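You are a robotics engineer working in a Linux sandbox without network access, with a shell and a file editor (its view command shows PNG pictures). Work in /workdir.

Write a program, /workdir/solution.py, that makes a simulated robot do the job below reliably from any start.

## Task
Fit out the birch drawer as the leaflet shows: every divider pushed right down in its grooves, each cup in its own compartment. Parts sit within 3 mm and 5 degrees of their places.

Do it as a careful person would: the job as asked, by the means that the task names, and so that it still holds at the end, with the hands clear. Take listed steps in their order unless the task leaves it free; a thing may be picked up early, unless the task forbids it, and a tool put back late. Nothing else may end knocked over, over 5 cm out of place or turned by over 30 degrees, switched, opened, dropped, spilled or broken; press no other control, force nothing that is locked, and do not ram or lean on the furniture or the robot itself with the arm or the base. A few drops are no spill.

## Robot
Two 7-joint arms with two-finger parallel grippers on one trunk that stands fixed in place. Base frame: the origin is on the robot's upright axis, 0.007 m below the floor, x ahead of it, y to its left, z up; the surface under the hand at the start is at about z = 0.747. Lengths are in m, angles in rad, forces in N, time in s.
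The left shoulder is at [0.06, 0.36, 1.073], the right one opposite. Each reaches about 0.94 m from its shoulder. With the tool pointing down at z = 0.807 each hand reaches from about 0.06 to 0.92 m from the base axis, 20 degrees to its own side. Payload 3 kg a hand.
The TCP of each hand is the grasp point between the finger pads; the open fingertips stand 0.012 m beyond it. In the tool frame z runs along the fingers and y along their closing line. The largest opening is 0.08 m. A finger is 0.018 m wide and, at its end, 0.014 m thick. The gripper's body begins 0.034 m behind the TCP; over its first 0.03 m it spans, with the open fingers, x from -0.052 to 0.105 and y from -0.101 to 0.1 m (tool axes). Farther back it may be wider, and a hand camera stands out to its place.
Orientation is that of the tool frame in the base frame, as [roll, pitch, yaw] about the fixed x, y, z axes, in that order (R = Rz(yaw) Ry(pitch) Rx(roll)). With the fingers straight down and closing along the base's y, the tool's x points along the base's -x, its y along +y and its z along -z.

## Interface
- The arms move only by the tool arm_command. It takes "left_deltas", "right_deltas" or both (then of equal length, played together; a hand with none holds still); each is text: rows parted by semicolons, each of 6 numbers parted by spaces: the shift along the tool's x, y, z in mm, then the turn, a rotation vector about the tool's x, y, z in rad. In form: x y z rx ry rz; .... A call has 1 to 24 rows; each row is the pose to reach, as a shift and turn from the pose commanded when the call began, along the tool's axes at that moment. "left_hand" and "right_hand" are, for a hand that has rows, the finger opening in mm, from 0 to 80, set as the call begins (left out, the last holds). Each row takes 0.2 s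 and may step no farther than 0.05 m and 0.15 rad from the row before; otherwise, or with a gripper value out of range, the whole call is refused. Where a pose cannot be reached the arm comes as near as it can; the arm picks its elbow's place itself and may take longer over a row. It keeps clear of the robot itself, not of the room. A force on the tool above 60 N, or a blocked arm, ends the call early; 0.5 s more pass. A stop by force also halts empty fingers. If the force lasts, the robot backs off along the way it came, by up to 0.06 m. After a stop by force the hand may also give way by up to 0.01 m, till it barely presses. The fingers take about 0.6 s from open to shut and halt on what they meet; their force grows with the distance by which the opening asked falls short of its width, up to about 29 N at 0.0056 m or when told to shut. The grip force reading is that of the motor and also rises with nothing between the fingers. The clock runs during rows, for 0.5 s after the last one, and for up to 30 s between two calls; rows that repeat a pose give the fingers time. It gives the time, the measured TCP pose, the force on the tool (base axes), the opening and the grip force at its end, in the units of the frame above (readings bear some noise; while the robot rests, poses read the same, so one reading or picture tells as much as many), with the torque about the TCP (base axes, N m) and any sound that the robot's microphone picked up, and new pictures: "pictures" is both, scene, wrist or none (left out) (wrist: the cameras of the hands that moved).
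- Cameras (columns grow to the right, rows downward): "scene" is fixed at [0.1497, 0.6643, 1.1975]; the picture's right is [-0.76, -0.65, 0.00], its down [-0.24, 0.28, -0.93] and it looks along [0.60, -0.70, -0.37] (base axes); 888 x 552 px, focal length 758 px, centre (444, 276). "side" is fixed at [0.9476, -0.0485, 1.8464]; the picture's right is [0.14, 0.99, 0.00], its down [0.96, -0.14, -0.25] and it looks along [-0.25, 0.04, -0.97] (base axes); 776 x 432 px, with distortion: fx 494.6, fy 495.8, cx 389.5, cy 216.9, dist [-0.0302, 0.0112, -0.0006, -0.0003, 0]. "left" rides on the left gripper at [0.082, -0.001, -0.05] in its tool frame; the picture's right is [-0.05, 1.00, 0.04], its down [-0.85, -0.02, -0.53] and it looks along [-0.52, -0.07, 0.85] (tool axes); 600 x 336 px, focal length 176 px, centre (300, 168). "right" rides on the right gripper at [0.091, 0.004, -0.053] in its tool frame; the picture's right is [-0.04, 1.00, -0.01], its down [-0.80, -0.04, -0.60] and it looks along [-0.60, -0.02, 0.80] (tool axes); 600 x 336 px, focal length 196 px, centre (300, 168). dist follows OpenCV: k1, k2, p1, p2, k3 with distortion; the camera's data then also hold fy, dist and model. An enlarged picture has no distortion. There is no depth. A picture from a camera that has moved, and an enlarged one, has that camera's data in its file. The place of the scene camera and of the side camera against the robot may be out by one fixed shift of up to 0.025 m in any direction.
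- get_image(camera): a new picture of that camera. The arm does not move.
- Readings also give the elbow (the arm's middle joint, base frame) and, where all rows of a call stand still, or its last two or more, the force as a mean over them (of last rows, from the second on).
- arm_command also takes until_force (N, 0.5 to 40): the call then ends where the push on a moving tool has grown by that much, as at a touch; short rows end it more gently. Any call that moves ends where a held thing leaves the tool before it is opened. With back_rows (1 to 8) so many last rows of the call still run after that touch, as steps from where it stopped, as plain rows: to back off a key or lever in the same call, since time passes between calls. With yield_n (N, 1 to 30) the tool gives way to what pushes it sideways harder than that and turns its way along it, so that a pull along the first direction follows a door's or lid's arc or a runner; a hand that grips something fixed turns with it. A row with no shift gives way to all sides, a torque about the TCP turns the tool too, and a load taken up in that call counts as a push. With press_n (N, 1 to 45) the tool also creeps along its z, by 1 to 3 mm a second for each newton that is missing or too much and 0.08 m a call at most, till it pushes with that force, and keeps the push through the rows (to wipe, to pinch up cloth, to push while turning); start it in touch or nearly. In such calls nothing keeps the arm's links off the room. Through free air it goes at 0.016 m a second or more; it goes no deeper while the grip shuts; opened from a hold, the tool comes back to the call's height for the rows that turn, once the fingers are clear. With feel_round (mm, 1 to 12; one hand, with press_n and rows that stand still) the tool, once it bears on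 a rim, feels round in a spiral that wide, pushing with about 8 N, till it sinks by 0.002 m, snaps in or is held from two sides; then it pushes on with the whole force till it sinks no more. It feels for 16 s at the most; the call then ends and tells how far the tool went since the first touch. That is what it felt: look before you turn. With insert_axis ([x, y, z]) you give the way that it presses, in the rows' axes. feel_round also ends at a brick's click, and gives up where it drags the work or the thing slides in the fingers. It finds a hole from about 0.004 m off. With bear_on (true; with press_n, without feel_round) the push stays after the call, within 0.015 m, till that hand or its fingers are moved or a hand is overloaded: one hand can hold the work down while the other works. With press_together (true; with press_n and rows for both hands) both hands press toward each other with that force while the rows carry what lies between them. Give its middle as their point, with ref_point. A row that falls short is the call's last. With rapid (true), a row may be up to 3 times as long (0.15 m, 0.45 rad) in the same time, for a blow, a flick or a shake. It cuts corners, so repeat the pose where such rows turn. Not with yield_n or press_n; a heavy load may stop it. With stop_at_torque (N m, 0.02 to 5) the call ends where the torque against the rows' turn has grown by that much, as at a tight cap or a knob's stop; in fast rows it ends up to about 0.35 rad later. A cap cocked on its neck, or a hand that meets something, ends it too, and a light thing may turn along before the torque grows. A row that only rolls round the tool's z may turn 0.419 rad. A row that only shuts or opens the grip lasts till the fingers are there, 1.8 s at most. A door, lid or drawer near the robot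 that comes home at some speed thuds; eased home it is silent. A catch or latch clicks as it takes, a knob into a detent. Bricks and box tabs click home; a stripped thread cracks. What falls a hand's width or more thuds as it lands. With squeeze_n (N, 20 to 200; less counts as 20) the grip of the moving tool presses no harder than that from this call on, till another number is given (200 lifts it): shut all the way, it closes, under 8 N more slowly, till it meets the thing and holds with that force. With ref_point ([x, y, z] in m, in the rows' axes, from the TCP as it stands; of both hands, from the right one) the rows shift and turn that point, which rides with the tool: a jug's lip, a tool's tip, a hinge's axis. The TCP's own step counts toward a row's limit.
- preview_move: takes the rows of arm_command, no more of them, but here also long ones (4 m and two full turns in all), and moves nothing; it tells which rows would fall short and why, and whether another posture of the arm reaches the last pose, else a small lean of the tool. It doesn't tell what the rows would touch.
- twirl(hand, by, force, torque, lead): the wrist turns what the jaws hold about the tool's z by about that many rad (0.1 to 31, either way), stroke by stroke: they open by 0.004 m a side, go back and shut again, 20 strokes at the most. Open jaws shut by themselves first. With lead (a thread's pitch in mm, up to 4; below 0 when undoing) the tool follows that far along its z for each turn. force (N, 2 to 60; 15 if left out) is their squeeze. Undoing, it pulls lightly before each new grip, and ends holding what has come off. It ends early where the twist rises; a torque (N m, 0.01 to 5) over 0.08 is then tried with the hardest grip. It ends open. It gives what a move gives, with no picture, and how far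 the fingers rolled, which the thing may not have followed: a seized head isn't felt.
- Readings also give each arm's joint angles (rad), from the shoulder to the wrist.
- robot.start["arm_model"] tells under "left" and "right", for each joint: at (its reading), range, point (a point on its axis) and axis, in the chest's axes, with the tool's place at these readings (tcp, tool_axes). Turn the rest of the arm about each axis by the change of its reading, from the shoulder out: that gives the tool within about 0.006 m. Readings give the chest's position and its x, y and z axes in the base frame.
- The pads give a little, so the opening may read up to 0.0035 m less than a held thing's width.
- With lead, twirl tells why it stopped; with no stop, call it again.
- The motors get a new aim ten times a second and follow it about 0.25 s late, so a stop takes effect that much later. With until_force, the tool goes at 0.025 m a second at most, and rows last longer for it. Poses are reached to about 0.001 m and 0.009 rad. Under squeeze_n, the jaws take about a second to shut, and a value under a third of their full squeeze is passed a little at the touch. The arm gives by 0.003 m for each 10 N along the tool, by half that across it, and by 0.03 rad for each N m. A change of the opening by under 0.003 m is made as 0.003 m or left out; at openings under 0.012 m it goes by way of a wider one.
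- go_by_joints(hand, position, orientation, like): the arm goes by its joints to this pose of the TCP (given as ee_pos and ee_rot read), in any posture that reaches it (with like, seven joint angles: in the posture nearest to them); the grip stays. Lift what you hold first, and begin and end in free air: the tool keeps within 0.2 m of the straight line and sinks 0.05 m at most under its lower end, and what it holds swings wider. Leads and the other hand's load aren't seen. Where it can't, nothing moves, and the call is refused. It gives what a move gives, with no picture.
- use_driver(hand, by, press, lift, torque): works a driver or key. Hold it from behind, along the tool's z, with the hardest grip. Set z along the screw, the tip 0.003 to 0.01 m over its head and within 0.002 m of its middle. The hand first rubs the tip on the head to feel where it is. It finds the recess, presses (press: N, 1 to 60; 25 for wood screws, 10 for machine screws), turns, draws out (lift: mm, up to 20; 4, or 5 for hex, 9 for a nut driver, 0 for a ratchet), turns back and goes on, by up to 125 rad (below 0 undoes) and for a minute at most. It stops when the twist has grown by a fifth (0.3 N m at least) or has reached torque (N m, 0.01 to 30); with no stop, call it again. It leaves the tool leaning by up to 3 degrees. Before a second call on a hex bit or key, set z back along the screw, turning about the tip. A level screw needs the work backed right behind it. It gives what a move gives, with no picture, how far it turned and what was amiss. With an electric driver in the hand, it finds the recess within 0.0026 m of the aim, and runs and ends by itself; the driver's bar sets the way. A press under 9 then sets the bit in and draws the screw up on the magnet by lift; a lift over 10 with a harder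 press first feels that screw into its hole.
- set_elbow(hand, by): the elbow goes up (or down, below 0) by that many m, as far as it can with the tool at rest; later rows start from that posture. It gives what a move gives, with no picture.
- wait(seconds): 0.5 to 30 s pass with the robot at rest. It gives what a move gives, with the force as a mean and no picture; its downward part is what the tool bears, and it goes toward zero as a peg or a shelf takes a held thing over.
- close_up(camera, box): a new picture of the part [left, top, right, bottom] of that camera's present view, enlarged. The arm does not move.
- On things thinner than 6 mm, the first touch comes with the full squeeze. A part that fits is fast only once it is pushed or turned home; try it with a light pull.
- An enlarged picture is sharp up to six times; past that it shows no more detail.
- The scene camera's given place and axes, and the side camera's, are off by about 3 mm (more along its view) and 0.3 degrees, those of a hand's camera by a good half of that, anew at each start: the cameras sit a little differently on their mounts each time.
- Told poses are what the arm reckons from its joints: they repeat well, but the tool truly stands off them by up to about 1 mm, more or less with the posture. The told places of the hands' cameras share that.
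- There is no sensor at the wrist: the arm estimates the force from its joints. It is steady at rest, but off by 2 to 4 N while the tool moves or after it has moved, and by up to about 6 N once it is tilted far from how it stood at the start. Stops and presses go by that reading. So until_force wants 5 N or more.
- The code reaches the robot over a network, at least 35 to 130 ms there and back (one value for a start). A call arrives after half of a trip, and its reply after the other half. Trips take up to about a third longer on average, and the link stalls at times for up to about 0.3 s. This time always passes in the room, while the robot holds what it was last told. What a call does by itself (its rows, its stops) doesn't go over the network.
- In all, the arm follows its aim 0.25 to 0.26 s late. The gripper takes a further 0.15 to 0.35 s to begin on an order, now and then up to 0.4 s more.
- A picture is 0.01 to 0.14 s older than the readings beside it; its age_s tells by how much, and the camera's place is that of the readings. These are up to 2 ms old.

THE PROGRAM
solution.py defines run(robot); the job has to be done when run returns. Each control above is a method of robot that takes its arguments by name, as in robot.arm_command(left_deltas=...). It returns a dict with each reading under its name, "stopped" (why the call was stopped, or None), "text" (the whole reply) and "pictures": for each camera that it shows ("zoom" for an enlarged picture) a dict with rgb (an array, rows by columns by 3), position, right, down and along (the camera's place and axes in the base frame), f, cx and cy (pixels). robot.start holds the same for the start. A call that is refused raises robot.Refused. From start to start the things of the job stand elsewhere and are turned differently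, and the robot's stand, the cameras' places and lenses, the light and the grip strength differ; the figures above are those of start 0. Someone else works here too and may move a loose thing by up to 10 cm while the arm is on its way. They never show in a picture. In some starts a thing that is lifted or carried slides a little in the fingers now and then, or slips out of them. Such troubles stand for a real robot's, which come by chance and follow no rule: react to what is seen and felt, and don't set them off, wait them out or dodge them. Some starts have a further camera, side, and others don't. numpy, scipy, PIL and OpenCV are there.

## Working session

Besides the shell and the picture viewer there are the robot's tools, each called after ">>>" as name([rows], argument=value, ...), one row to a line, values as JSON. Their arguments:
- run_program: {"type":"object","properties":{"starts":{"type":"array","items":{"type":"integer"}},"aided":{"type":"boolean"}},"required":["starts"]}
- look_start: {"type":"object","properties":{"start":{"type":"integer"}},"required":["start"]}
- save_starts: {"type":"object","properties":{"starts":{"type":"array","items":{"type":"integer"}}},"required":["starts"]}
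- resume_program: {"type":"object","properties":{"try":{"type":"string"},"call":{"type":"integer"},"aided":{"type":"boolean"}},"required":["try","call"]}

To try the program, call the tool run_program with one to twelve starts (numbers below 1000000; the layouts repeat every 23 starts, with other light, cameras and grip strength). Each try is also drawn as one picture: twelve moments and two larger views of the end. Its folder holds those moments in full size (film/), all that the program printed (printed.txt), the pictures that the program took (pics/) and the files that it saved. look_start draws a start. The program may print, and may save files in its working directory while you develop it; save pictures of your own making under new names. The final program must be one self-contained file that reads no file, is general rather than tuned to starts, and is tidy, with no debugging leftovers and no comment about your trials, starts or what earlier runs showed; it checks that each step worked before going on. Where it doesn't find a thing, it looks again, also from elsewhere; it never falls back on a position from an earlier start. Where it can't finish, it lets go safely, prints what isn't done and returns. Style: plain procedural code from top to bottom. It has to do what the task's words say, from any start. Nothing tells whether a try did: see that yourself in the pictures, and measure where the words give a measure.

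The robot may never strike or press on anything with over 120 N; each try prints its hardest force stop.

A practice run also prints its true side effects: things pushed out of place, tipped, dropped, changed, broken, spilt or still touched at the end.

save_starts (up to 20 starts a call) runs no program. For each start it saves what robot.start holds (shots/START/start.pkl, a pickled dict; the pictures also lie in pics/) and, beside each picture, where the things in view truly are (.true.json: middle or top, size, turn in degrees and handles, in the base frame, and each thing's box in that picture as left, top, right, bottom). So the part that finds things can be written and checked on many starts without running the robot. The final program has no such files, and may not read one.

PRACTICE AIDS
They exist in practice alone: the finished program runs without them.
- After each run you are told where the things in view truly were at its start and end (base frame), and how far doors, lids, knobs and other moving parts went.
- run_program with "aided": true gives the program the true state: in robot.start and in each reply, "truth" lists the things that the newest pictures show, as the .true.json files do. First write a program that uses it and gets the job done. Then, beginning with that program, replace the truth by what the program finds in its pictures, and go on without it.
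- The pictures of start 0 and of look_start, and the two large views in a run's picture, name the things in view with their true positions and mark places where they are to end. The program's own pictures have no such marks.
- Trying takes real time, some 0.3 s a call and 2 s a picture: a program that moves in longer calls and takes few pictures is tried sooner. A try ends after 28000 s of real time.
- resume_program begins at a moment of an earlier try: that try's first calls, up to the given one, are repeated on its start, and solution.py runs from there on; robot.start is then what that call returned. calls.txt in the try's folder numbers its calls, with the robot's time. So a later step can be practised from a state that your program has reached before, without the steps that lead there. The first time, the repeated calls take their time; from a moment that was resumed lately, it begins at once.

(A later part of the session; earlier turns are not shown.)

```bash
cd /workdir && wc -l src/*.py dev/*.py && cat src/00_head.py src/10_motion.py src/20_vision.py
```

```text
    45 src/00_head.py
   139 src/10_motion.py
   268 src/20_vision.py
   227 src/30_look.py
   123 src/40_plan.py
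   357 src/50_work.py
    15 src/80_setup.py
    37 dev/base.py
    59 dev/bundle.py
    57 dev/debug.py
    35 dev/lib.py
    13 dev/mont.py
    52 dev/probe1.py
    46 dev/probe2.py
    19 dev/probe3.py
    18 dev/probe4.py
    41 dev/probe5.py
     5 dev/show.py
    14 dev/t1.py
    13 dev/t10.py
    14 dev/t11.py
    15 dev/t12.py
    14 dev/t13.py
     7 dev/t14.py
    12 dev/t15.py
    16 dev/t16.py
     6 dev/t17.py
     7 dev/t18.py
     9 dev/t19.py
    17 dev/t2.py
    18 dev/t20.py
    17 dev/t21.py
     9 dev/t22.py
     9 dev/t23.py
    11 dev/t24.py
     7 dev/t25.py
    27 dev/t3.py
    20 dev/t4.py
    42 dev/t5.py
    19 dev/t6.py
    15 dev/t7.py
    14 dev/t8.py
    37 dev/t9.py
     7 dev/tr.py
    17 dev/util.py
  1969 total
import cv2
import numpy as np
from numpy.linalg import inv, norm
from scipy.spatial import ConvexHull
from scipy.spatial.transform import Rotation

UP = np.array([0.0, 0.0, 1.0])
HANDS = ('left', 'right')

# The arms.
WRIST_BACK, WRIST_OUT = 0.207, 0.088
STRETCH = 0.716
ROLL_MIDDLE, ROLL_SPAN = {'left': -0.785, 'right': 0.785}, 2.75

# About how high the work lies; the true height is measured.
TABLE = 0.747

# The kit at its nominal size; the real size is this times a measured scale.
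DRAWER_DEPTH, DRAWER_WIDTH, DRAWER_HEIGHT, WALL, FLOOR = 0.264, 0.404, 0.061, 0.012, 0.006
THICK, HEIGHT = 0.010, 0.045
GROOVE_WIDTH, GROOVE_DEPTH = 0.0116, 0.0035
LENGTH = {'rail': 0.385, 'grooved': 0.167, 'short': 0.073}
COLUMN, ROW = 0.078, 0.040
RAIL_X, GROOVED_X, BACK_X = 0.047, -0.039, 0.086
RACK_FLOOR = 0.006
CUP_RADIUS, CUP_WALL, CUP_HEIGHT = 0.029, 0.0032, 0.062
LEAFLET_WIDTH, LEAFLET_HEIGHT, LEAFLET_FOOT, LEAFLET_LEAN = 0.42, 0.307, 0.005, np.pi / 6

# Finger openings for taking a thing and for letting it go.
OPEN = {'rail': 0.02, 'grooved': 0.026, 'short': 0.024, 'cup': 0.022}
RELEASE = {'rail': 0.022, 'grooved': 0.022, 'short': 0.02, 'cup': 0.016}

COUNT = {'rail': 1, 'grooved': 4, 'short': 7, 'cup': 3}
CUPS = ('red cup', 'white cup', 'blue cup')

S = {}


class Setback(Exception):
    """A step went wrong and can be tried again after a fresh look."""


class Stuck(Exception):
    """The job cannot go on."""


# ---------------------------------------------------------------- poses

def turn(vector):
    return Rotation.from_rotvec(vector).as_matrix()


def pose(position, axes=np.eye(3)):
    T = np.zeros(np.shape(position)[:-1] + (4, 4))
    T[..., :3, :3], T[..., :3, 3], T[..., 3, 3] = axes, position, 1
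    return T


def upright(x, y, z, yaw):
    return pose([x, y, z], turn(UP * yaw))


def carry(T, points):
    return np.asarray(points, float) @ T[:3, :3].T + T[:3, 3]


def shifted(T, shift):
    return pose(T[:3, 3] + shift, T[:3, :3])


def at_height(T, z):
    return shifted(T, UP * (z - T[2, 3]))


def yaw_of(T):
    return np.arctan2(T[1, 0], T[0, 0])


def wrap(angle, period=2 * np.pi):
    return (angle + period / 2) % period - period / 2


def gap(A, B):
    """Shift and turn that lead from pose A to pose B, in A's axes."""
    D = inv(A) @ B
    return D[:3, 3], Rotation.from_matrix(D[:3, :3]).as_rotvec()


def between(A, B, share):
    shift, spin = gap(A, B)
    return A @ pose(shift * share, turn(spin * share))


def tool_axes(yaw, pitch=0.0, roll=0.0):
    """Fingers down, the camera facing along yaw; a positive pitch lifts the camera."""
    angles = np.stack(np.broadcast_arrays(yaw, roll, pitch), -1)
    return Rotation.from_euler('ZXY', angles).as_matrix() * [-1, 1, -1]


# ---------------------------------------------------------------- arms

def posture(hand, T):
    """For a tool pose, or a stack of them: the distance from shoulder to wrist, the last joint's roll, the wrist's height."""
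    z = T[..., :3, 2]
    arm = T[..., :3, 3] - WRIST_BACK * z - S['shoulder'][hand]
    inward = (arm * z).sum(-1, keepdims=True) * z - arm
    inward /= norm(inward, axis=-1, keepdims=True)
    arm += WRIST_OUT * inward
    roll = np.arctan2((inward * T[..., :3, 1]).sum(-1), (inward * T[..., :3, 0]).sum(-1))
    return norm(arm, axis=-1), wrap(roll - ROLL_MIDDLE[hand]) + ROLL_MIDDLE[hand], arm[..., 2] + S['shoulder'][hand][2]


def reaches(hand, T, stretch=STRETCH):
    distance, roll, height = posture(hand, T)
    return (0.26 < distance) & (distance < stretch) & (abs(roll - ROLL_MIDDLE[hand]) < ROLL_SPAN) & (height > S['table'] + 0.14)


def tool(hand):
    reading = S['reading']
    return pose(reading[hand + '_ee_pos'], Rotation.from_euler('xyz', reading[hand + '_ee_rot']).as_matrix())


def opening(hand):
    return S['reading'][hand + '_grip_width']


def send(hand, poses, width=None, touching=False, **options):
    """One call with a row for each pose. True if all rows ran."""
    aim = S['aim'][hand]
    rows = []
    for T in poses:
        shift, spin = gap(aim, T)
        rows.append(' '.join('%.5f' % v for v in np.r_[shift * 1000, spin]))
    if width is not None:
        options[hand + '_hand'] = float(np.clip(width * 1000, 0, 80))
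    options[hand + '_deltas'] = '; '.join(rows)
    reading = S['reading'] = S['robot'].arm_command(**options)
    whole = reading['stopped'] is None and 'out of reach' not in reading['text']
    if not whole or 'press_n' in options:
        S['aim'][hand], S['trust'][hand] = tool(hand), 0
    elif touching:
        S['aim'][hand] = poses[-1]
    else:
        # The commanded pose is not told: it is averaged from where the free arm comes to rest.
        astray = norm(gap(poses[-1], tool(hand))[0]) > 0.004
        S['trust'][hand] = 1 if astray else min(S['trust'][hand] + 1, 5)
        S['aim'][hand] = between(poses[-1], tool(hand), 1 / S['trust'][hand])
    return whole


def move(hand, *waypoints, step=0.045, rest=0, **options):
    """Straight lines through the waypoints, then `rest` rows at rest. True if it got there."""
    poses = [S['aim'][hand]]
    for T in waypoints:
        start = poses[-1]
        shift, spin = gap(start, T)
        count = max(1, int(np.ceil(max(norm(shift) / step, norm(spin) / 0.125))))
        poses += [between(start, T, (i + 1) / count) for i in range(count)]
    poses = poses[1:] + poses[-1:] * rest
    for first in range(0, len(poses), 24):
        if not send(hand, poses[first:first + 24], **options):
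            return False
    return True


def travel(hand, goal, height, **options):
    """Up to the height, across with the wrist turning the way its joint allows, and down to the goal."""
    start = S['aim'][hand]
    ends = [at_height(T, max(T[2, 3], height)) for T in (start, goal)]
    yaws, leans = [], []
    for T in ends:
        lean = Rotation.align_vectors([T[:3, 2]], [-UP])[0]
        yaw = yaw_of(pose(np.zeros(3), -lean.as_matrix().T @ T[:3, :3]))
        dx, dy, _ = T[:3, 3] - S['shoulder'][hand]
        unwound = np.arctan2(dy, dx) + posture(hand, T)[1]
        yaws.append(unwound + wrap(yaw - unwound))
        leans.append(lean.as_rotvec())
    sweep = np.hypot(yaws[1] - yaws[0], norm(leans[1] - leans[0]))
    count = max(1, int(np.ceil(max(norm(ends[1][:3, 3] - ends[0][:3, 3]) / 0.044, sweep / 0.115))))
    waypoints = ends[:1] if start[2, 3] < height - 0.002 else []
    for share in np.linspace(0, 1, count + 1)[1:]:
        position, yaw, lean = ((1 - share) * a + share * b for a, b in ([T[:3, 3] for T in ends], yaws, leans))
        waypoints.append(pose(position, turn(lean) @ tool_axes(yaw)))
    return move(hand, *waypoints, goal, **options)


# ---------------------------------------------------------------- shapes

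def grooved_line(start, end, grooves):
    """Corners from start to end, with grooves cut to the left at these distances from the middle."""
    start, end = np.array(start), np.array(end)
    along = (end - start) / norm(end - start)
    deep = np.array([-along[1], along[0]]) * GROOVE_DEPTH
    corners = [start]
    for at in sorted(grooves):
        near, far = ((start + end) / 2 + along * (at + side * GROOVE_WIDTH / 2) for side in (-1, 1))
        corners += [near, near + deep, far + deep, far]
    return corners


def ring(corners, z):
    points = np.c_[corners, np.full(len(corners), z)]
    return np.stack([points, np.roll(points, -1, 0)], 1)


def prism(corners, bottom, top):
    low, high = ring(corners, bottom), ring(corners, top)
    return np.concatenate([high, low, np.stack([low[:, 0], high[:, 0]], 1)])


def make_shapes():
    """Edges and solid boxes of each kind of thing, about the middle of its underside."""
    columns, rows = COLUMN * np.array([-1.5, -0.5, 0.5, 1.5]), ROW * np.array([-1, 0, 1])
    shapes = {}
    for kind, grooves in (('rail', columns), ('grooved', rows), ('short', np.zeros(0))):
        x, y = LENGTH[kind] / 2, THICK / 2
        corners = grooved_line([-x, -y], [x, -y], grooves) + [[x, -y]] + grooved_line([x, y], [-x, y], grooves) + [[-x, y]]
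        starts, ends = np.r_[-x, grooves + GROOVE_WIDTH / 2], np.r_[grooves - GROOVE_WIDTH / 2, x]
        boxes = [[[a, -y, 0], [b, y, HEIGHT]] for a, b in zip(starts, ends)]
        boxes.append([[-x, GROOVE_DEPTH - y, 0], [x, y - GROOVE_DEPTH, HEIGHT]])
        shapes[kind] = {'edges': prism(corners, 0, HEIGHT), 'boxes': np.array(boxes)}

    a, b, top = DRAWER_DEPTH / 2, DRAWER_WIDTH / 2, DRAWER_HEIGHT
    x, y = a - WALL, b - WALL
    sides = np.r_[GROOVED_X + rows, RAIL_X]
    inner = (grooved_line([-x, -y], [-x, y], columns) + grooved_line([-x, y], [x, y], sides)
             + grooved_line([x, y], [x, -y], columns) + grooved_line([x, -y], [-x, -y], -sides))
    boxes = [[[-a, -b, 0], [a, b, FLOOR]]]
    for side in (-1, 1):
        boxes.append([[side * (x + GROOVE_DEPTH), -b, 0], [side * a, b, top]])
        boxes.append([[-a, side * (y + GROOVE_DEPTH), 0], [a, side * b, top]])
        for u, v in zip(np.r_[-b, columns + GROOVE_WIDTH / 2], np.r_[columns - GROOVE_WIDTH / 2, b]):
            boxes.append([[side * x, u, 0], [side * a, v, top]])
        for u, v in zip(np.r_[-a, sides + GROOVE_WIDTH / 2], np.r_[sides - GROOVE_WIDTH / 2, a]):
            boxes.append([[u, side * y, 0], [v, side * b, top]])
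    outer = prism([[-a, -b], [a, -b], [a, b], [-a, b]], 0, top)
    shapes['drawer'] = {'edges': np.concatenate([outer, prism(inner, FLOOR, top)]), 'boxes': np.sort(boxes, 1)}

    angles = np.linspace(0, 2 * np.pi, 48, endpoint=False)
    circle = np.c_[np.cos(angles), np.sin(angles)]
    rings = ((CUP_RADIUS, CUP_HEIGHT), (CUP_RADIUS - CUP_WALL, CUP_HEIGHT), (CUP_RADIUS - 0.0006, 0.0006))
    shapes['cup'] = {'edges': np.concatenate([ring(circle * radius, z) for radius, z in rings]),
                     'boxes': np.array([[[-u, -v, 0], [u, v, CUP_HEIGHT]] for u, v in circle[2:11:2] * CUP_RADIUS])}

    y, z = LEAFLET_WIDTH / 2, LEAFLET_HEIGHT
    shapes['leaflet'] = {'edges': np.roll(ring([[-y, 0], [y, 0], [y, z], [-y, z]], 0), 1, 2), 'boxes': np.array([[[0, -y, 0], [0.1, y, z]]])}
    return shapes


SHAPES = make_shapes()


def shape(kind, scale=None):
    scale = 1 if kind == 'leaflet' else scale or S['scale']
    return SHAPES[kind]['edges'] * scale, SHAPES[kind]['boxes'] * scale


def along_edges(edges, counts):
    """So many evenly spread points on each edge, and the edge's direction at each."""
    index = np.repeat(np.arange(len(edges)), counts)
    share = (np.arange(len(index)) - np.repeat(np.cumsum(counts) - counts, counts) + 0.5) / counts[index]
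    run = (edges[:, 1] - edges[:, 0])[index]
    return edges[index, 0] + run * share[:, None], run / norm(run, axis=1, keepdims=True)


def finger_boxes(width):
    parts = ((0, 0.0145, -0.007, 0.0105), (0.005, 0.021, -0.017, -0.008), (0.011, 0.027, -0.035, -0.017))
    return np.sort([[[-0.0095, side * (width / 2 + inner), back], [0.0095, side * (width / 2 + outer), front]]
                    for side in (-1, 1) for inner, outer, back, front in parts], 1)


def hand_boxes(width):
    """Boxes round all that the hand hides from its camera, in the tool's axes."""
    body = [[[-0.022, -0.102, -0.11], [0.022, 0.102, -0.034]], [[-0.052, -0.018, -0.08], [-0.022, 0.018, -0.034]]]
    return np.concatenate([body, finger_boxes(width) + [[-0.001], [0.001]]])


# ---------------------------------------------------------------- pictures

def eye_of(picture):
    axes = Rotation.from_matrix(np.c_[picture['right'], picture['down'], picture['along']]).as_matrix()
    return pose(picture['position'], axes)


def project(view, points):
    """Pixel places of points, counted so that the first pixel's middle is 0."""
    local = carry(inv(view['eye']), points)
    return local[..., :2] / np.maximum(local[..., 2:], 1e-4) * view['f'] + view['centre'] - 0.5


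def in_frame(view, pixels, margin=0):
    return ((pixels > margin) & (pixels < np.array(view['image'].shape[1::-1]) - 1 - margin)).all(-1)


def read_pixels(image, pixels):
    flat = np.clip(pixels, -10, 10000).astype(np.float32).reshape(len(pixels), -1, 2)
    values = cv2.remap(image, flat, None, cv2.INTER_LINEAR, borderMode=cv2.BORDER_REPLICATE)
    return values.reshape(pixels.shape[:-1] + image.shape[2:])


def solid(thing):
    return thing['T'], shape(thing['kind'])[1]


def hidden(view, points, solids):
    """Which points lie behind the camera's own hand or one of the solids."""
    behind = np.zeros(len(points), bool)
    for T, boxes in list(solids) + view['blinds']:
        eye = carry(inv(T), view['eye'][:3, 3])
        rays = (carry(inv(T), points) - eye)[:, None] + 1e-12
        low, high = (boxes[:, 0] + 0.0001 - eye) / rays, (boxes[:, 1] - 0.0001 - eye) / rays
        enter, leave = np.minimum(low, high).max(2), np.maximum(low, high).min(2)
        behind |= ((enter < leave) & (enter < 1) & (leave > 0)).any(1)
    return behind


def edge_field(image, blur=0.8):
    """Edges as doubled directions (cos, sin), nearly 1 long on the crest of any clear edge."""
    image = cv2.GaussianBlur(image, (0, 0), blur)
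    gx, gy = (cv2.Scharr(image, cv2.CV_32F, *order) / 32 for order in ((1, 0), (0, 1)))
    field = np.dstack([(gx * gx - gy * gy).sum(2), (2 * gx * gy).sum(2)])
    power = norm(field, axis=2) + 1e-9
    strength = np.sqrt(power)
    crest = cv2.dilate(strength, np.ones((3, 3), np.uint8))
    weight = (strength / crest) ** 2 * strength / (strength + 2.5)
    return (field * (weight / power)[..., None]).astype(np.float32)


def doubled(directions):
    """Doubled direction of the normal to lines with these directions."""
    angle = 2 * np.arctan2(directions[..., 1], directions[..., 0])
    return -np.stack([np.cos(angle), np.sin(angle)], -1)


def detect(views, outline, z, centre, half, yaws, pitch, count=1, solids=()):
    """Best places (score, x, y, yaw) for a level outline at height z, within `half` of the centre."""
    radius = int(norm(outline[..., :2], axis=2).max() / pitch) + 2
    xs, ys = (c + pitch * np.arange(-int(h / pitch) - radius, int(h / pitch) + radius + 1) for c, h in zip(centre, half))
    grid = np.dstack(np.broadcast_arrays(xs[None], ys[:, None], z))
    total, number = 0, 0.2
    for view in views:
        pixels, rays = project(view, grid), view['eye'][:3, 3] - grid
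        coarse = grid[::3, ::3]
        seen = in_frame(view, pixels[::3, ::3], 4)
        seen[seen] = ~hidden(view, coarse[seen], solids)
        weight = (cv2.resize(seen.astype(np.float32), grid.shape[1::-1]) > 0.9) * (rays[..., 2] / norm(rays, axis=2)) ** 4
        shrink = pitch * view['f'] / rays[0, 0, 2]
        image = cv2.GaussianBlur(view['image'], (0, 0), 0.3 * shrink) if shrink > 1.3 else view['image']
        total, number = total + edge_field(read_pixels(image, pixels), 0.6) * weight[..., None], number + weight
    field = (total / number[..., None]).astype(np.float32)

    lengths = norm(outline[:, 1] - outline[:, 0], axis=1)
    counts = np.ceil(lengths / (0.25 * pitch)).astype(int)
    points, directions = along_edges(outline, counts)
    weights = np.repeat(lengths / counts, counts)
    lengthwise = np.abs(directions[:, 0]) > 0.707
    best, best_yaw = np.zeros((2, len(ys) - 2 * radius, len(xs) - 2 * radius))
    for yaw in yaws:
        R = turn(UP * yaw)
        cells = np.rint(points @ R.T / pitch).astype(int) + radius
        score = 1
        for group in (lengthwise, ~lengthwise):
            kernel = np.zeros((2 * radius + 1, 2 * radius + 1, 2), np.float32)
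            marks = doubled(directions[group] @ R.T) * (weights[group] / weights[group].sum())[:, None]
            np.add.at(kernel, (cells[group, 1], cells[group, 0]), marks)
            score = score * np.maximum(cv2.matchTemplate(field, kernel, cv2.TM_CCORR) + 0.02, 0)
        best_yaw[score > best] = yaw
        best = np.maximum(best, score)
    rows, columns = np.nonzero(best == cv2.dilate(best, np.ones((5, 5), np.uint8)))
    order = np.argsort(-best[rows, columns])[:count]
    return [(np.sqrt(best[r, c]), xs[c + radius], ys[r + radius], best_yaw[r, c]) for r, c in zip(rows[order], columns[order])]


def visible_marks(view, edges, T, solids, spacing=4.0):
    """Points and directions, a few pixels apart, on those edges of a thing at T that the view shows."""
    lengths = norm(edges[:, 1] - edges[:, 0], axis=1)
    nearest = norm(carry(T, edges.mean(1)) - view['eye'][:3, 3], axis=1)
    counts = np.clip(lengths * view['f'] / nearest / spacing + 0.3, 1, 250).astype(int)
    points, directions = along_edges(edges, counts)
    pixels = project(view, carry(T, points))
    stride = norm(project(view, carry(T, points + directions * np.repeat(lengths / np.maximum(counts, 1), counts)[:, None])) - pixels, axis=1)
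    keep = in_frame(view, pixels, 4) & (np.diff(np.floor(np.cumsum(np.minimum(stride / spacing, 1))), prepend=0) > 0)
    keep[keep] = ~hidden(view, carry(T, points[keep]), solids)
    return points[keep], directions[keep]


def find_edges(view, points, directions, reach):
    """For points on edges: how far off, in pixels, the picture has edges, how strong they are,
    and by how many pixels each point's edge moves with the point."""
    pixels = project(view, points)
    tangent = project(view, points + 1e-4 * directions) - pixels
    tangent /= norm(tangent, axis=1, keepdims=True) + 1e-12
    normal = tangent[:, ::-1] * [-1, 1]
    slope = np.stack([((project(view, points + 1e-5 * axis) - pixels) * normal).sum(1) / 1e-5 for axis in np.eye(3)], 1)
    steps = np.arange(-reach - 1.5, reach + 1.6, 0.5)
    spots = pixels[:, None, None] + steps[:, None, None] * normal[:, None, None] + np.array([[-1.2], [0], [1.2]]) * tangent[:, None, None]
    profile = read_pixels(view['smooth'], spots).mean(2)
    rise = norm(profile[:, 2:] - profile[:, :-2], axis=2)
    before, here, after = rise[:, :-2], rise[:, 1:-1], rise[:, 2:]
    crest = (here > before) & (here >= after) & (here > 2.0)
    offsets = steps[2:-2] + 0.25 * (after - before) / np.maximum(2 * here - before - after, 1e-6)
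    return np.where(crest, offsets, 0), np.where(crest, here, 0), slope


def fit_edges(views, edges, boxes, T, give, reach=3.0, solids=()):
    """Moves a shape from T till its edges lie on those in the views. `give` tells how far it may
    shift and turn along its own axes, and grow. Gives pose, growth and the share of edges found."""
    give = np.array(give, float) + 1e-9
    moved, growth, share = np.zeros(7), 1.0, 0.0
    for width in (reach, max(0.6 * reach, 1.5), 1.5, 1.0):
        offsets, strengths, slopes = [], [], []
        for view in views:
            points, directions = visible_marks(view, edges * growth, T, list(solids) + [(T, boxes * growth)])
            if len(points):
                offset, strength, slope = find_edges(view, carry(T, points), directions @ T[:3, :3].T, np.ceil(2 * width))
                slope = slope @ T[:3, :3]
                offsets.append(offset)
                strengths.append(strength)
                slopes.append(np.c_[slope, np.cross(points, slope), (points * slope).sum(1)])
        if sum(map(len, offsets)) < 12:
            return T, growth, 0.0
        offsets, strengths, J = np.vstack(offsets), np.vstack(strengths), np.vstack(slopes) * give
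        trust = strengths / (strengths + 6)
        step, each = np.zeros(7), np.arange(len(J))
        for _ in range(5):
            misses = offsets - (J @ step)[:, None]
            merit = trust / (1 + (misses / width) ** 2) ** 2
            pick = merit.argmax(1)
            weight = merit[each, pick] * 4 / width ** 2
            step = np.linalg.solve(J.T @ (J * weight[:, None]) + np.eye(7), J.T @ (weight * offsets[each, pick]) - moved)
        moved += step
        T = T @ pose((step * give)[:3], turn((step * give)[3:6]))
        growth *= 1 + step[6] * give[6]
        share = ((np.abs(misses) < 0.9) & (strengths > 2.5)).any(1).mean()
    return T, growth, share


def best_shift(views, edges, boxes, T, shifts, solids=()):
    """The score and the pose, among T shifted along its own axes, whose edges lie best on those in the views."""
    total, count = np.zeros(len(shifts)), 1e-9
    for view in views:
        points, directions = visible_marks(view, edges, T, list(solids) + [(T, boxes)], spacing=8.0)
        if len(points):
            tangents = project(view, carry(T, points + 1e-4 * directions)) - project(view, carry(T, points))
            field = read_pixels(view['field'], project(view, carry(T, points + shifts[:, None])))
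            total, count = total + (field * doubled(tangents)).sum((1, 2)), count + len(points)
    return total.max() / count, T @ pose(shifts[total.argmax()])


def lattice(halves, step):
    axes = [np.arange(-round(half / step), round(half / step) + 1) * step for half in halves]
    return np.stack(np.meshgrid(*axes), -1).reshape(-1, 3)
```

```bash
cd /workdir && cat src/30_look.py src/40_plan.py
```

```text
# ---------------------------------------------------------------- looking

def other(hand):
    return HANDS[hand == 'left']


def side_of(hand):
    return 1 if hand == 'left' else -1


def park(hand):
    goal = pose([0.35, 0.34 * side_of(hand), 1.06], tool_axes(0))
    if norm(gap(S['aim'][hand], goal)[0]) > 0.02:
        travel(hand, goal, goal[2, 3])


def snap(hand, points=None, most=4.0):
    """A view from a hand's camera, enlarged as far as the points, if any, allow."""
    camera = S['camera'][hand]
    size, zoom = camera['size'], 1.0
    if points is not None:
        pixels = np.clip(project(dict(camera, eye=tool(hand) @ camera['mount']), points), 0, size)
        low, high = pixels.min(0), pixels.max(0)
        zoom = min(most, *(size / (high - low + 1)))
    if zoom < 1.1:
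        picture = S['robot'].get_image(camera=hand)['pictures'][hand]
    else:
        corner = np.clip((low + high - size / zoom) / 2, 0, size - size / zoom)
        picture = S['robot'].close_up(camera=hand, box=np.r_[corner, corner + size / zoom].tolist())['pictures']['zoom']
    T = eye_of(picture) @ inv(camera['told'])
    image = picture['rgb'].astype(np.float32)
    return {'image': image, 'smooth': cv2.GaussianBlur(image, (0, 0), 0.6), 'field': edge_field(image),
            'f': picture['f'], 'centre': np.array([picture['cx'], picture['cy']]),
            'eye': T @ camera['mount'], 'tool': T, 'blinds': [(T, hand_boxes(opening(hand)))]}


def viewpoint(hand, target, yaw, tilt, distance):
    """The tool pose at which the camera faces along yaw and sees the target at that tilt from plumb."""
    axes = tool_axes(yaw, max(0.44 - tilt, -0.4))
    eye = target + distance * turn(UP * yaw) @ [-np.sin(tilt), 0, np.cos(tilt)]
    return pose(eye - axes @ S['camera'][hand]['mount'][:3, 3], axes)


def look(hand, target, yaw, tilt, distance):
    """Aims the camera at the target, as near to that tilt as the arm allows."""
    park(other(hand))
    for lean in np.arange(tilt, 1.0, 0.05):
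        goal = viewpoint(hand, target, yaw, lean, distance)
        if reaches(hand, goal, 0.70):
            return travel(hand, goal, S['table'] + 0.18, rest=3)
    return False


def watch(hand, T):
    """Brings the idle hand to where it sees the face of a board at T, from its own side of the table."""
    options = []
    for yaw in -side_of(hand) * np.radians(np.arange(30, 151, 5)):
        goal = viewpoint(hand, np.r_[T[:2, 3], S['table'] + 0.08], yaw, 1.15, 0.35)
        if reaches(hand, goal, 0.69) and goal[0, 3] < 0.8 and overhang(carry(goal, hand_points(hand, 0.08))) < 0.07:
            options.append((abs(np.cos(yaw - yaw_of(T))) ** 2 + 0.1 * abs(yaw), goal))
    travel(hand, min(options, key=lambda option: option[0])[1], S['table'] + 0.18, width=0.08, rest=3)


def calibrate(hand):
    """Finds how the camera truly sits on the hand, from the edges of the fingers."""
    travel(hand, pose([0.45, 0.3 * side_of(hand), 0.97], tool_axes(0, 0.7)), 0.97, rest=3, width=0.08)
    view = snap(hand, tool(hand)[None, :3, 3], 2.2)
    edges = np.array([[[9, 2, 9.54], [9, 13, 9.54]], [[9, 9.4, -4], [9, 9.4, 8.5]], [[9, 14.29, -4], [9, 14.29, 8.5]],
                      [[-9, 1, -5.48], [-9, 5.5, -5.48]], [[-7, 8.46, -5.48], [7, 8.46, -5.48]]]) / 1000 + [0, opening(hand) / 2, 0]
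    edges, boxes = np.concatenate([edges, edges * [1, -1, 1]]), np.zeros((0, 2, 3))
    view['blinds'] = []
    T = best_shift([view], edges, boxes, view['tool'], lattice([0.005] * 3, 0.0004))[1]
    T, _, share = fit_edges([view], edges, boxes, T, [0.002] * 3 + [0.0023] * 3 + [0], reach=2.0)
    if share > 0.4:
        S['camera'][hand]['mount'] = inv(T) @ view['eye']
    return share


def corners(kind, T, margin=0.0):
    boxes = shape(kind)[1]
    low, high = boxes[:, 0].min(0) - [margin, margin, 0], boxes[:, 1].max(0) + [margin, margin, 0]
    return carry(T, np.stack(np.meshgrid(*zip(low, high)), -1).reshape(-1, 3))


def outline(kind, scale=None):
    """The edges round the top of a standing thing."""
    edges = shape(kind, scale)[0]
    if kind in LENGTH:
        x, y, z = edges.max((0, 1))
        return ring([[-x, -y], [x, -y], [x, y], [-x, y]], z)
    return edges[(edges[..., 2] > edges[..., 2].max() - 1e-6).all(1)]


def find_drawer():
    """Finds the drawer, and with it the table's height and the scale of the kit."""
    for hand, y in (('left', 0.0), ('right', -0.1), ('left', 0.25), ('right', -0.3)):
        look(hand, [0.66, y, S['table'] + DRAWER_HEIGHT], -0.3 * side_of(hand), 0.3, 0.42)
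        wide = snap(hand)
        yaws = np.radians(np.arange(-36, 37, 2))
        score, x, y, yaw, scale = max(
            detect([wide], outline('drawer', s), S['table'] + DRAWER_HEIGHT * s, (0.64, y), (0.2, 0.35), yaws, 0.004)[0] + (s,)
            for s in np.arange(0.88, 1.13, 0.02))
        if score < 0.35:
            continue
        T, growth, _ = fit_edges([wide], *shape('drawer', scale), upright(x, y, S['table'], yaw), [0.01, 0.01, 0, 0, 0, 0.05, 0.03])
        S['scale'] = scale = scale * growth
        look(hand, carry(T, [-0.02, 0, DRAWER_HEIGHT]), -0.3 * side_of(hand), 0.3, 0.18)
        views = [snap(hand)]
        # One view leaves the distance open: a nearer one picks it along that view's rays.
        eye, trials = wide['eye'][:3, 3], []
        for k in np.arange(0.92, 1.08, 0.003):
            placed = pose(eye + (T[:3, 3] - eye) * k, T[:3, :3])
            trials.append(best_shift(views, *shape('drawer', scale * k), placed, lattice([0.002, 0.002, 0], 0.001)) + (scale * k,))
        _, T, scale = max(trials, key=lambda trial: trial[0])
        T, growth, share = fit_edges(views + [wide], *shape('drawer', scale), T, [0.01, 0.01, 0.01, 0, 0, 0.05, 0.03])
        if share > 0.5:
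            # The grooves in the side walls tell which way round it stands.
            edges, boxes = shape('drawer', scale * growth)
            grooves = edges[(abs(edges[:, 0, 0]) < 0.1 * scale) & (np.ptp(edges[..., 2], axis=1) > 0.01)]
            T = max((T, T @ upright(0, 0, 0, np.pi)), key=lambda T: best_shift(views, grooves, boxes, T, lattice([0.002, 0.002, 0], 0.0005))[0])
            S.update(drawer={'kind': 'drawer', 'T': T}, scale=scale * growth, table=T[2, 3])
            return wide
    raise Stuck('the drawer was not found')


def find_leaflet(views):
    soft = [dict(view, field=cv2.GaussianBlur(view['field'], (0, 0), view['f'] / 150)) for view in views]
    trials, fits = [], []
    for yaw in np.radians(np.arange(-30, 31, 1.5)):
        T = upright(*S['drawer']['T'][:3, 3] + [0.3, 0, LEAFLET_FOOT], yaw) @ pose(np.zeros(3), turn([0, LEAFLET_LEAN, 0]))
        trials.append(best_shift(soft, *shape('leaflet'), T, lattice([0.14, 0.22, 0], 0.004) @ T[:3, :3]))
    for _, T in sorted(trials, key=lambda trial: -trial[0])[:6]:
        for reach in (6.0, 4.0):
            T, _, share = fit_edges(views, *shape('leaflet'), T, [0.01, 0.01, 0.01, 0.02, 0, 0.02, 0], reach)
        fits.append((share, T))
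    S['leaflet'] = {'kind': 'leaflet', 'T': max(fits, key=lambda fit: fit[0])[1]}
    log('leaflet %.2f' % max(fit[0] for fit in fits), S['leaflet']['T'][:3, 3] * 1000, np.degrees(yaw_of(S['leaflet']['T'])))


def nearest_views(views, T, count=6):
    return sorted(views, key=lambda view: norm(view['eye'][:3, 3] - T[:3, 3]))[:count]


def blueness(views, T):
    rim = carry(T, outline('cup')[:, 0].reshape(2, -1, 3).mean(0))
    colours = []
    for view in nearest_views(views, T, 3):
        pixels = project(view, rim)
        colours.append(read_pixels(view['image'], pixels)[in_frame(view, pixels) & ~hidden(view, rim, [])])
    colour = np.median(np.concatenate(colours + [np.ones((1, 3))]), 0)
    return (colour[2] - colour[0]) / colour.sum()


def name_cups(views):
    cups = [thing for thing in S['things'] if thing['kind'] == 'cup' and 'place' not in thing]
    names = [name for name in CUPS if all(thing['name'] != name for thing in fitted())]
    for cup, name in zip(sorted(cups, key=lambda cup: blueness(views, cup['T'])), names):
        cup['name'] = name


def missing(kind):
    return COUNT[kind] - sum(thing['kind'] == kind for thing in S['things'])


def find_standing(views, kind, floor):
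    """Adds to the known things those of this kind that the views show standing at that height."""
    top, solids = outline(kind), [solid(thing) for thing in [S['drawer']] + S['things']]
    yaws = [0] if kind == 'cup' else np.arange(0, np.pi, 0.0045 / LENGTH[kind])
    trials = []
    for _, x, y, yaw in detect(views, top, floor + top[0, 0, 2], (0.66, S['drawer']['T'][1, 3]), (0.4, 0.66), yaws, 0.002, 60, solids):
        T = upright(x, y, floor, yaw)
        near = nearest_views(views, T)
        T, _, share = fit_edges(near, *shape(kind), T, [0.002, 0.002, 0, 0, 0, 0.03 * (kind != 'cup'), 0], solids=solids)
        trials.append((share, T))
    trials.sort(key=lambda trial: -trial[0])
    for share, T in trials:
        inside = carry(T, box_points(shape(kind)[1] * [0.8, 0.5, 0.5], 0.004) + UP * 0.01)
        if missing(kind) and share > 0.55 and clearance(inside, [S['drawer']] + S['things']) > 0:
            S['things'].append({'kind': kind, 'T': T, 'name': kind})
            log('   found', S['things'][-1]['name'], '%.2f' % share, T[:3, 3] * 1000, '%.0f' % np.degrees(yaw_of(T)), off(S['things'][-1]))


def look_down(targets):
    views = []
    for x, y in targets:
        hand = HANDS[int(y < S['drawer']['T'][1, 3] / 2)]
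        target = np.array([x, y, S['table'] + 0.05])
        look(hand, target, 0, 0.1, 0.26)
        views.append(snap(hand, [target], 1.5))
    return views


def move_drawer_to(T):
    S['drawer']['T'] = T
    for thing in fitted():
        thing['T'] = T @ thing['place']


def follow_drawer(views):
    T, top = S['drawer']['T'], outline('drawer')
    yaws = yaw_of(T) + np.radians(np.arange(-30, 31, 1))
    _, x, y, yaw = detect(views, top, S['table'] + top[0, 0, 2], T[:2, 3], (0.15, 0.15), yaws, 0.003)[0]
    T, _, share = fit_edges(views, *shape('drawer'), upright(x, y, S['table'], yaw), [0.005, 0.005, 0, 0, 0, 0.03, 0], reach=4.0)
    log('   follow', mm(S['drawer']['T'], T), '%.2f' % share)
    move_drawer_to(T)


def survey():
    """Looks all over the table, a second time from elsewhere if need be, for the parts that are not fitted yet."""
    S['things'], views = fitted(), []
    first = [(-0.17, 0.11), (0.02, 0.11), (0.2, 0.11), (0.2, 0.36), (0.02, 0.36), (-0.15, 0.33)]
    second = [(-0.26, 0.04), (-0.06, 0.02), (0.14, 0.02), (0.12, 0.24), (0.1, 0.42), (-0.07, 0.42), (-0.07, 0.24), (-0.26, 0.24)]
    for spots in (first, second):
        middle = S['drawer']['T'][:2, 3]
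        views += look_down([middle + (x, side * y) for side in (1, -1) for x, y in spots] + [middle + (spots[1][0], 0.54)])
        follow_drawer(views)
        for kind in COUNT:
            for floor in ([0] if kind == 'cup' else [RACK_FLOOR * S['scale'], 0]):
                if missing(kind):
                    find_standing(views, kind, S['table'] + floor)
        if not any(map(missing, COUNT)):
            name_cups(views)
            mark_ground()
            return views
    raise Stuck('not all parts were found')


# ---------------------------------------------------------------- planning

def box_points(boxes, spacing=0.011):
    points = []
    for low, high in boxes:
        axes = [np.linspace(a, b, int(np.ceil((b - a) / spacing)) + 1) for a, b in zip(low, high)]
        points.append(np.stack(np.meshgrid(*axes), -1).reshape(-1, 3))
    return np.concatenate(points)


def hand_points(hand, width):
    """Points all over the parts of the hand and its camera that could meet something."""
    body = [[[-0.018, -0.101, -0.032], [0.018, 0.101, -0.032]], [[-0.029, -0.103, -0.056], [0.029, 0.103, -0.056]],
            [[-0.053, -0.016, -0.08], [-0.032, 0.016, -0.043]]]
    body += [[[-0.02, y, -0.095], [0.02, y, -0.04]] for y in (-0.104, 0.104)]
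    camera = carry(S['camera'][hand]['mount'], box_points([[[-0.015, -0.015, -0.028], [0.015, 0.015, 0]]]))
    return np.concatenate([box_points(body), box_points(finger_boxes(width)), camera])


def clearance(points, things, most=None):
    """How far the points keep from the things: up to `most` or else their height over the table."""
    least = most or points[:, 2].min() - S['table']
    for T, boxes in map(solid, things):
        local = carry(inv(T), points)
        near = local[np.maximum(boxes[:, 0].min(0) - local, local - boxes[:, 1].max(0)).max(1) < least, None]
        if len(near):
            least = min(least, np.maximum(boxes[:, 0] - near, near - boxes[:, 1]).max(2).min())
    return least


def mark_ground():
    """Widens the ground known to be free of walls to all that lies between the robot and the kit."""
    points = [corners(thing['kind'], thing['T']) for thing in S['things'] + [S['drawer']]]
    points += [[S['shoulder'][hand] + [0, 0.05 * side_of(hand), 0] for hand in HANDS]]
    S['ground'] = np.concatenate([S['ground']] + points)
    S['border'] = ConvexHull(S['ground'][:, :2]).equations


def overhang(points):
    return (points[:, :2] @ S['border'][:, :2].T + S['border'][:, 2]).max()


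def fitted():
    return [thing for thing in S['things'] if 'place' in thing]


def others(thing):
    return [S['drawer'], S['leaflet']] + [each for each in S['things'] if each is not thing]


def choices(*values):
    return [grid.ravel() for grid in np.meshgrid(*values)]


def grips(kind):
    """Ways to take a standing thing: their costs, the tool in the thing's axes as the fingers shut,
    and the tool in these axes once the thing hangs free between the pads."""
    scale = S['scale']
    if kind == 'cup':
        angle, yaw, pitch = choices(np.radians(np.arange(0, 360, 15)), [-np.pi / 2, np.pi / 2], np.arange(-8, 9) / 10)
        at = np.c_[np.c_[np.cos(angle), np.sin(angle)] * (CUP_RADIUS - CUP_WALL / 2), np.full(len(angle), CUP_HEIGHT - 0.002)]
        grip = pose(at * scale, tool_axes(angle + yaw, pitch))
        return 4 * abs(pitch), grip, grip
    offsets = np.array({'rail': [0, 0.022, 0.058, 0.078, 0.098, 0.136, 0.158, 0.18], 'grooved': [0.02, 0.058], 'short': [0, 0.012]}[kind])
    rolls = np.arange(-16, 17) / 20 if kind == 'rail' else np.arange(-4, 5) / 10
    offset, depth, yaw, pitch, roll = choices(np.union1d(offsets, -offsets), [0.01, 0.005, 0.001], [0, np.pi], np.arange(-9, 10) / 10, rolls)
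    at = np.c_[offset * scale * np.cos(yaw), np.zeros(len(yaw)), HEIGHT * scale - depth]
    cost = 50 * abs(offset + 0.002) + 4 * abs(pitch) + 15 * abs(roll) + 30 * np.maximum(abs(roll) - 0.4, 0) + (0.01 - depth) ** 2 * 25000
    return cost, pose(at, tool_axes(yaw, pitch, roll)), pose(at, tool_axes(yaw, pitch))


def alike(thing, goal):
    """The poses in which a thing looks as it does at the goal; the long rail is never swung round."""
    poses = [goal @ upright(0, 0, 0, angle) for angle in np.radians(np.arange(0, 360, 15 if thing['kind'] == 'cup' else 180))]
    return [T for T in poses if thing['kind'] != 'rail' or T[:3, 0] @ thing['T'][:3, 0] >= 0]


def strain(hand, T):
    """A cost for a stretched arm or a wound-up wrist."""
    distance, roll, _ = posture(hand, T)
    return 30 * np.maximum(distance - 0.68, 0) + 0.2 * abs(roll) + 2 * np.maximum(abs(roll - ROLL_MIDDLE[hand]) - 2.3, 0)


def plans(thing, goals, limit):
    """The cheapest way, under the limit, to bring a thing to one of the goals: cost, hand, grip, hold and its pose there."""
    kind, around = thing['kind'], others(thing)
    ends = np.array([T for goal in goals for T in alike(thing, goal)])
    costs, all_grips, holds = grips(kind)
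    starts, best = thing['T'] @ all_grips, None
    for hand in HANDS:
        leaving = hand_points(hand, RELEASE[kind])
        cost = np.where(reaches(hand, starts), costs + strain(hand, starts) / 2, np.inf)
        for T in S['failed']:
            cost += 6 * ((norm(starts[:, :3, 3] - T[:3, 3], axis=1) < 0.011) & (starts[:, :3, 0] @ T[:3, 0] > 0.9))
        for i in np.argsort(cost):
            if cost[i] >= limit:
                break
            stops = ends @ holds[i]
            total = np.where(reaches(hand, stops, STRETCH - 0.01), cost[i] + strain(hand, stops), np.inf)
            if total.min() >= limit:
                continue
            width = OPEN[kind] + 0.025 * norm(gap(all_grips[i], holds[i])[1])
            points = carry(starts[i], hand_points(hand, width))
            if clearance(points, around) < 0.002:
                continue
            if kind in ('cup', 'short'):
                total += 100 * max(overhang(points) - 0.05, 0)
            for k in np.argsort(total):
                if total[k] < limit and clearance(carry(stops[k], leaving), around) > 0.0025:
                    limit, best = total[k], (total[k], hand, width, all_grips[i], holds[i], ends[k])
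    return best


def leaflet():
    """The leaflet's steps: name, kind and place in the drawer's axes."""
    steps = [('rail', 'rail', RAIL_X, 0, np.pi / 2)]
    steps += [('grooved divider', 'grooved', GROOVED_X, COLUMN * k, 0) for k in (1.5, 0.5, -0.5, -1.5)]
    steps += [('back divider', 'short', BACK_X, COLUMN * k, 0) for k in (1.5, 0.5, -0.5)]
    steps += [('cross divider', 'short', GROOVED_X + ROW * row, COLUMN * k, np.pi / 2) for row, k in ((0, 2), (1, 1), (-1, -1), (0, -2))]
    steps += [(name, 'cup', BACK_X, COLUMN * k, 0) for name, k in (('white cup', 2), ('blue cup', 1), ('red cup', 0))]
    return [(name, kind, upright(*np.array([x, y, FLOOR]) * S['scale'], yaw)) for name, kind, x, y, yaw in steps]
```

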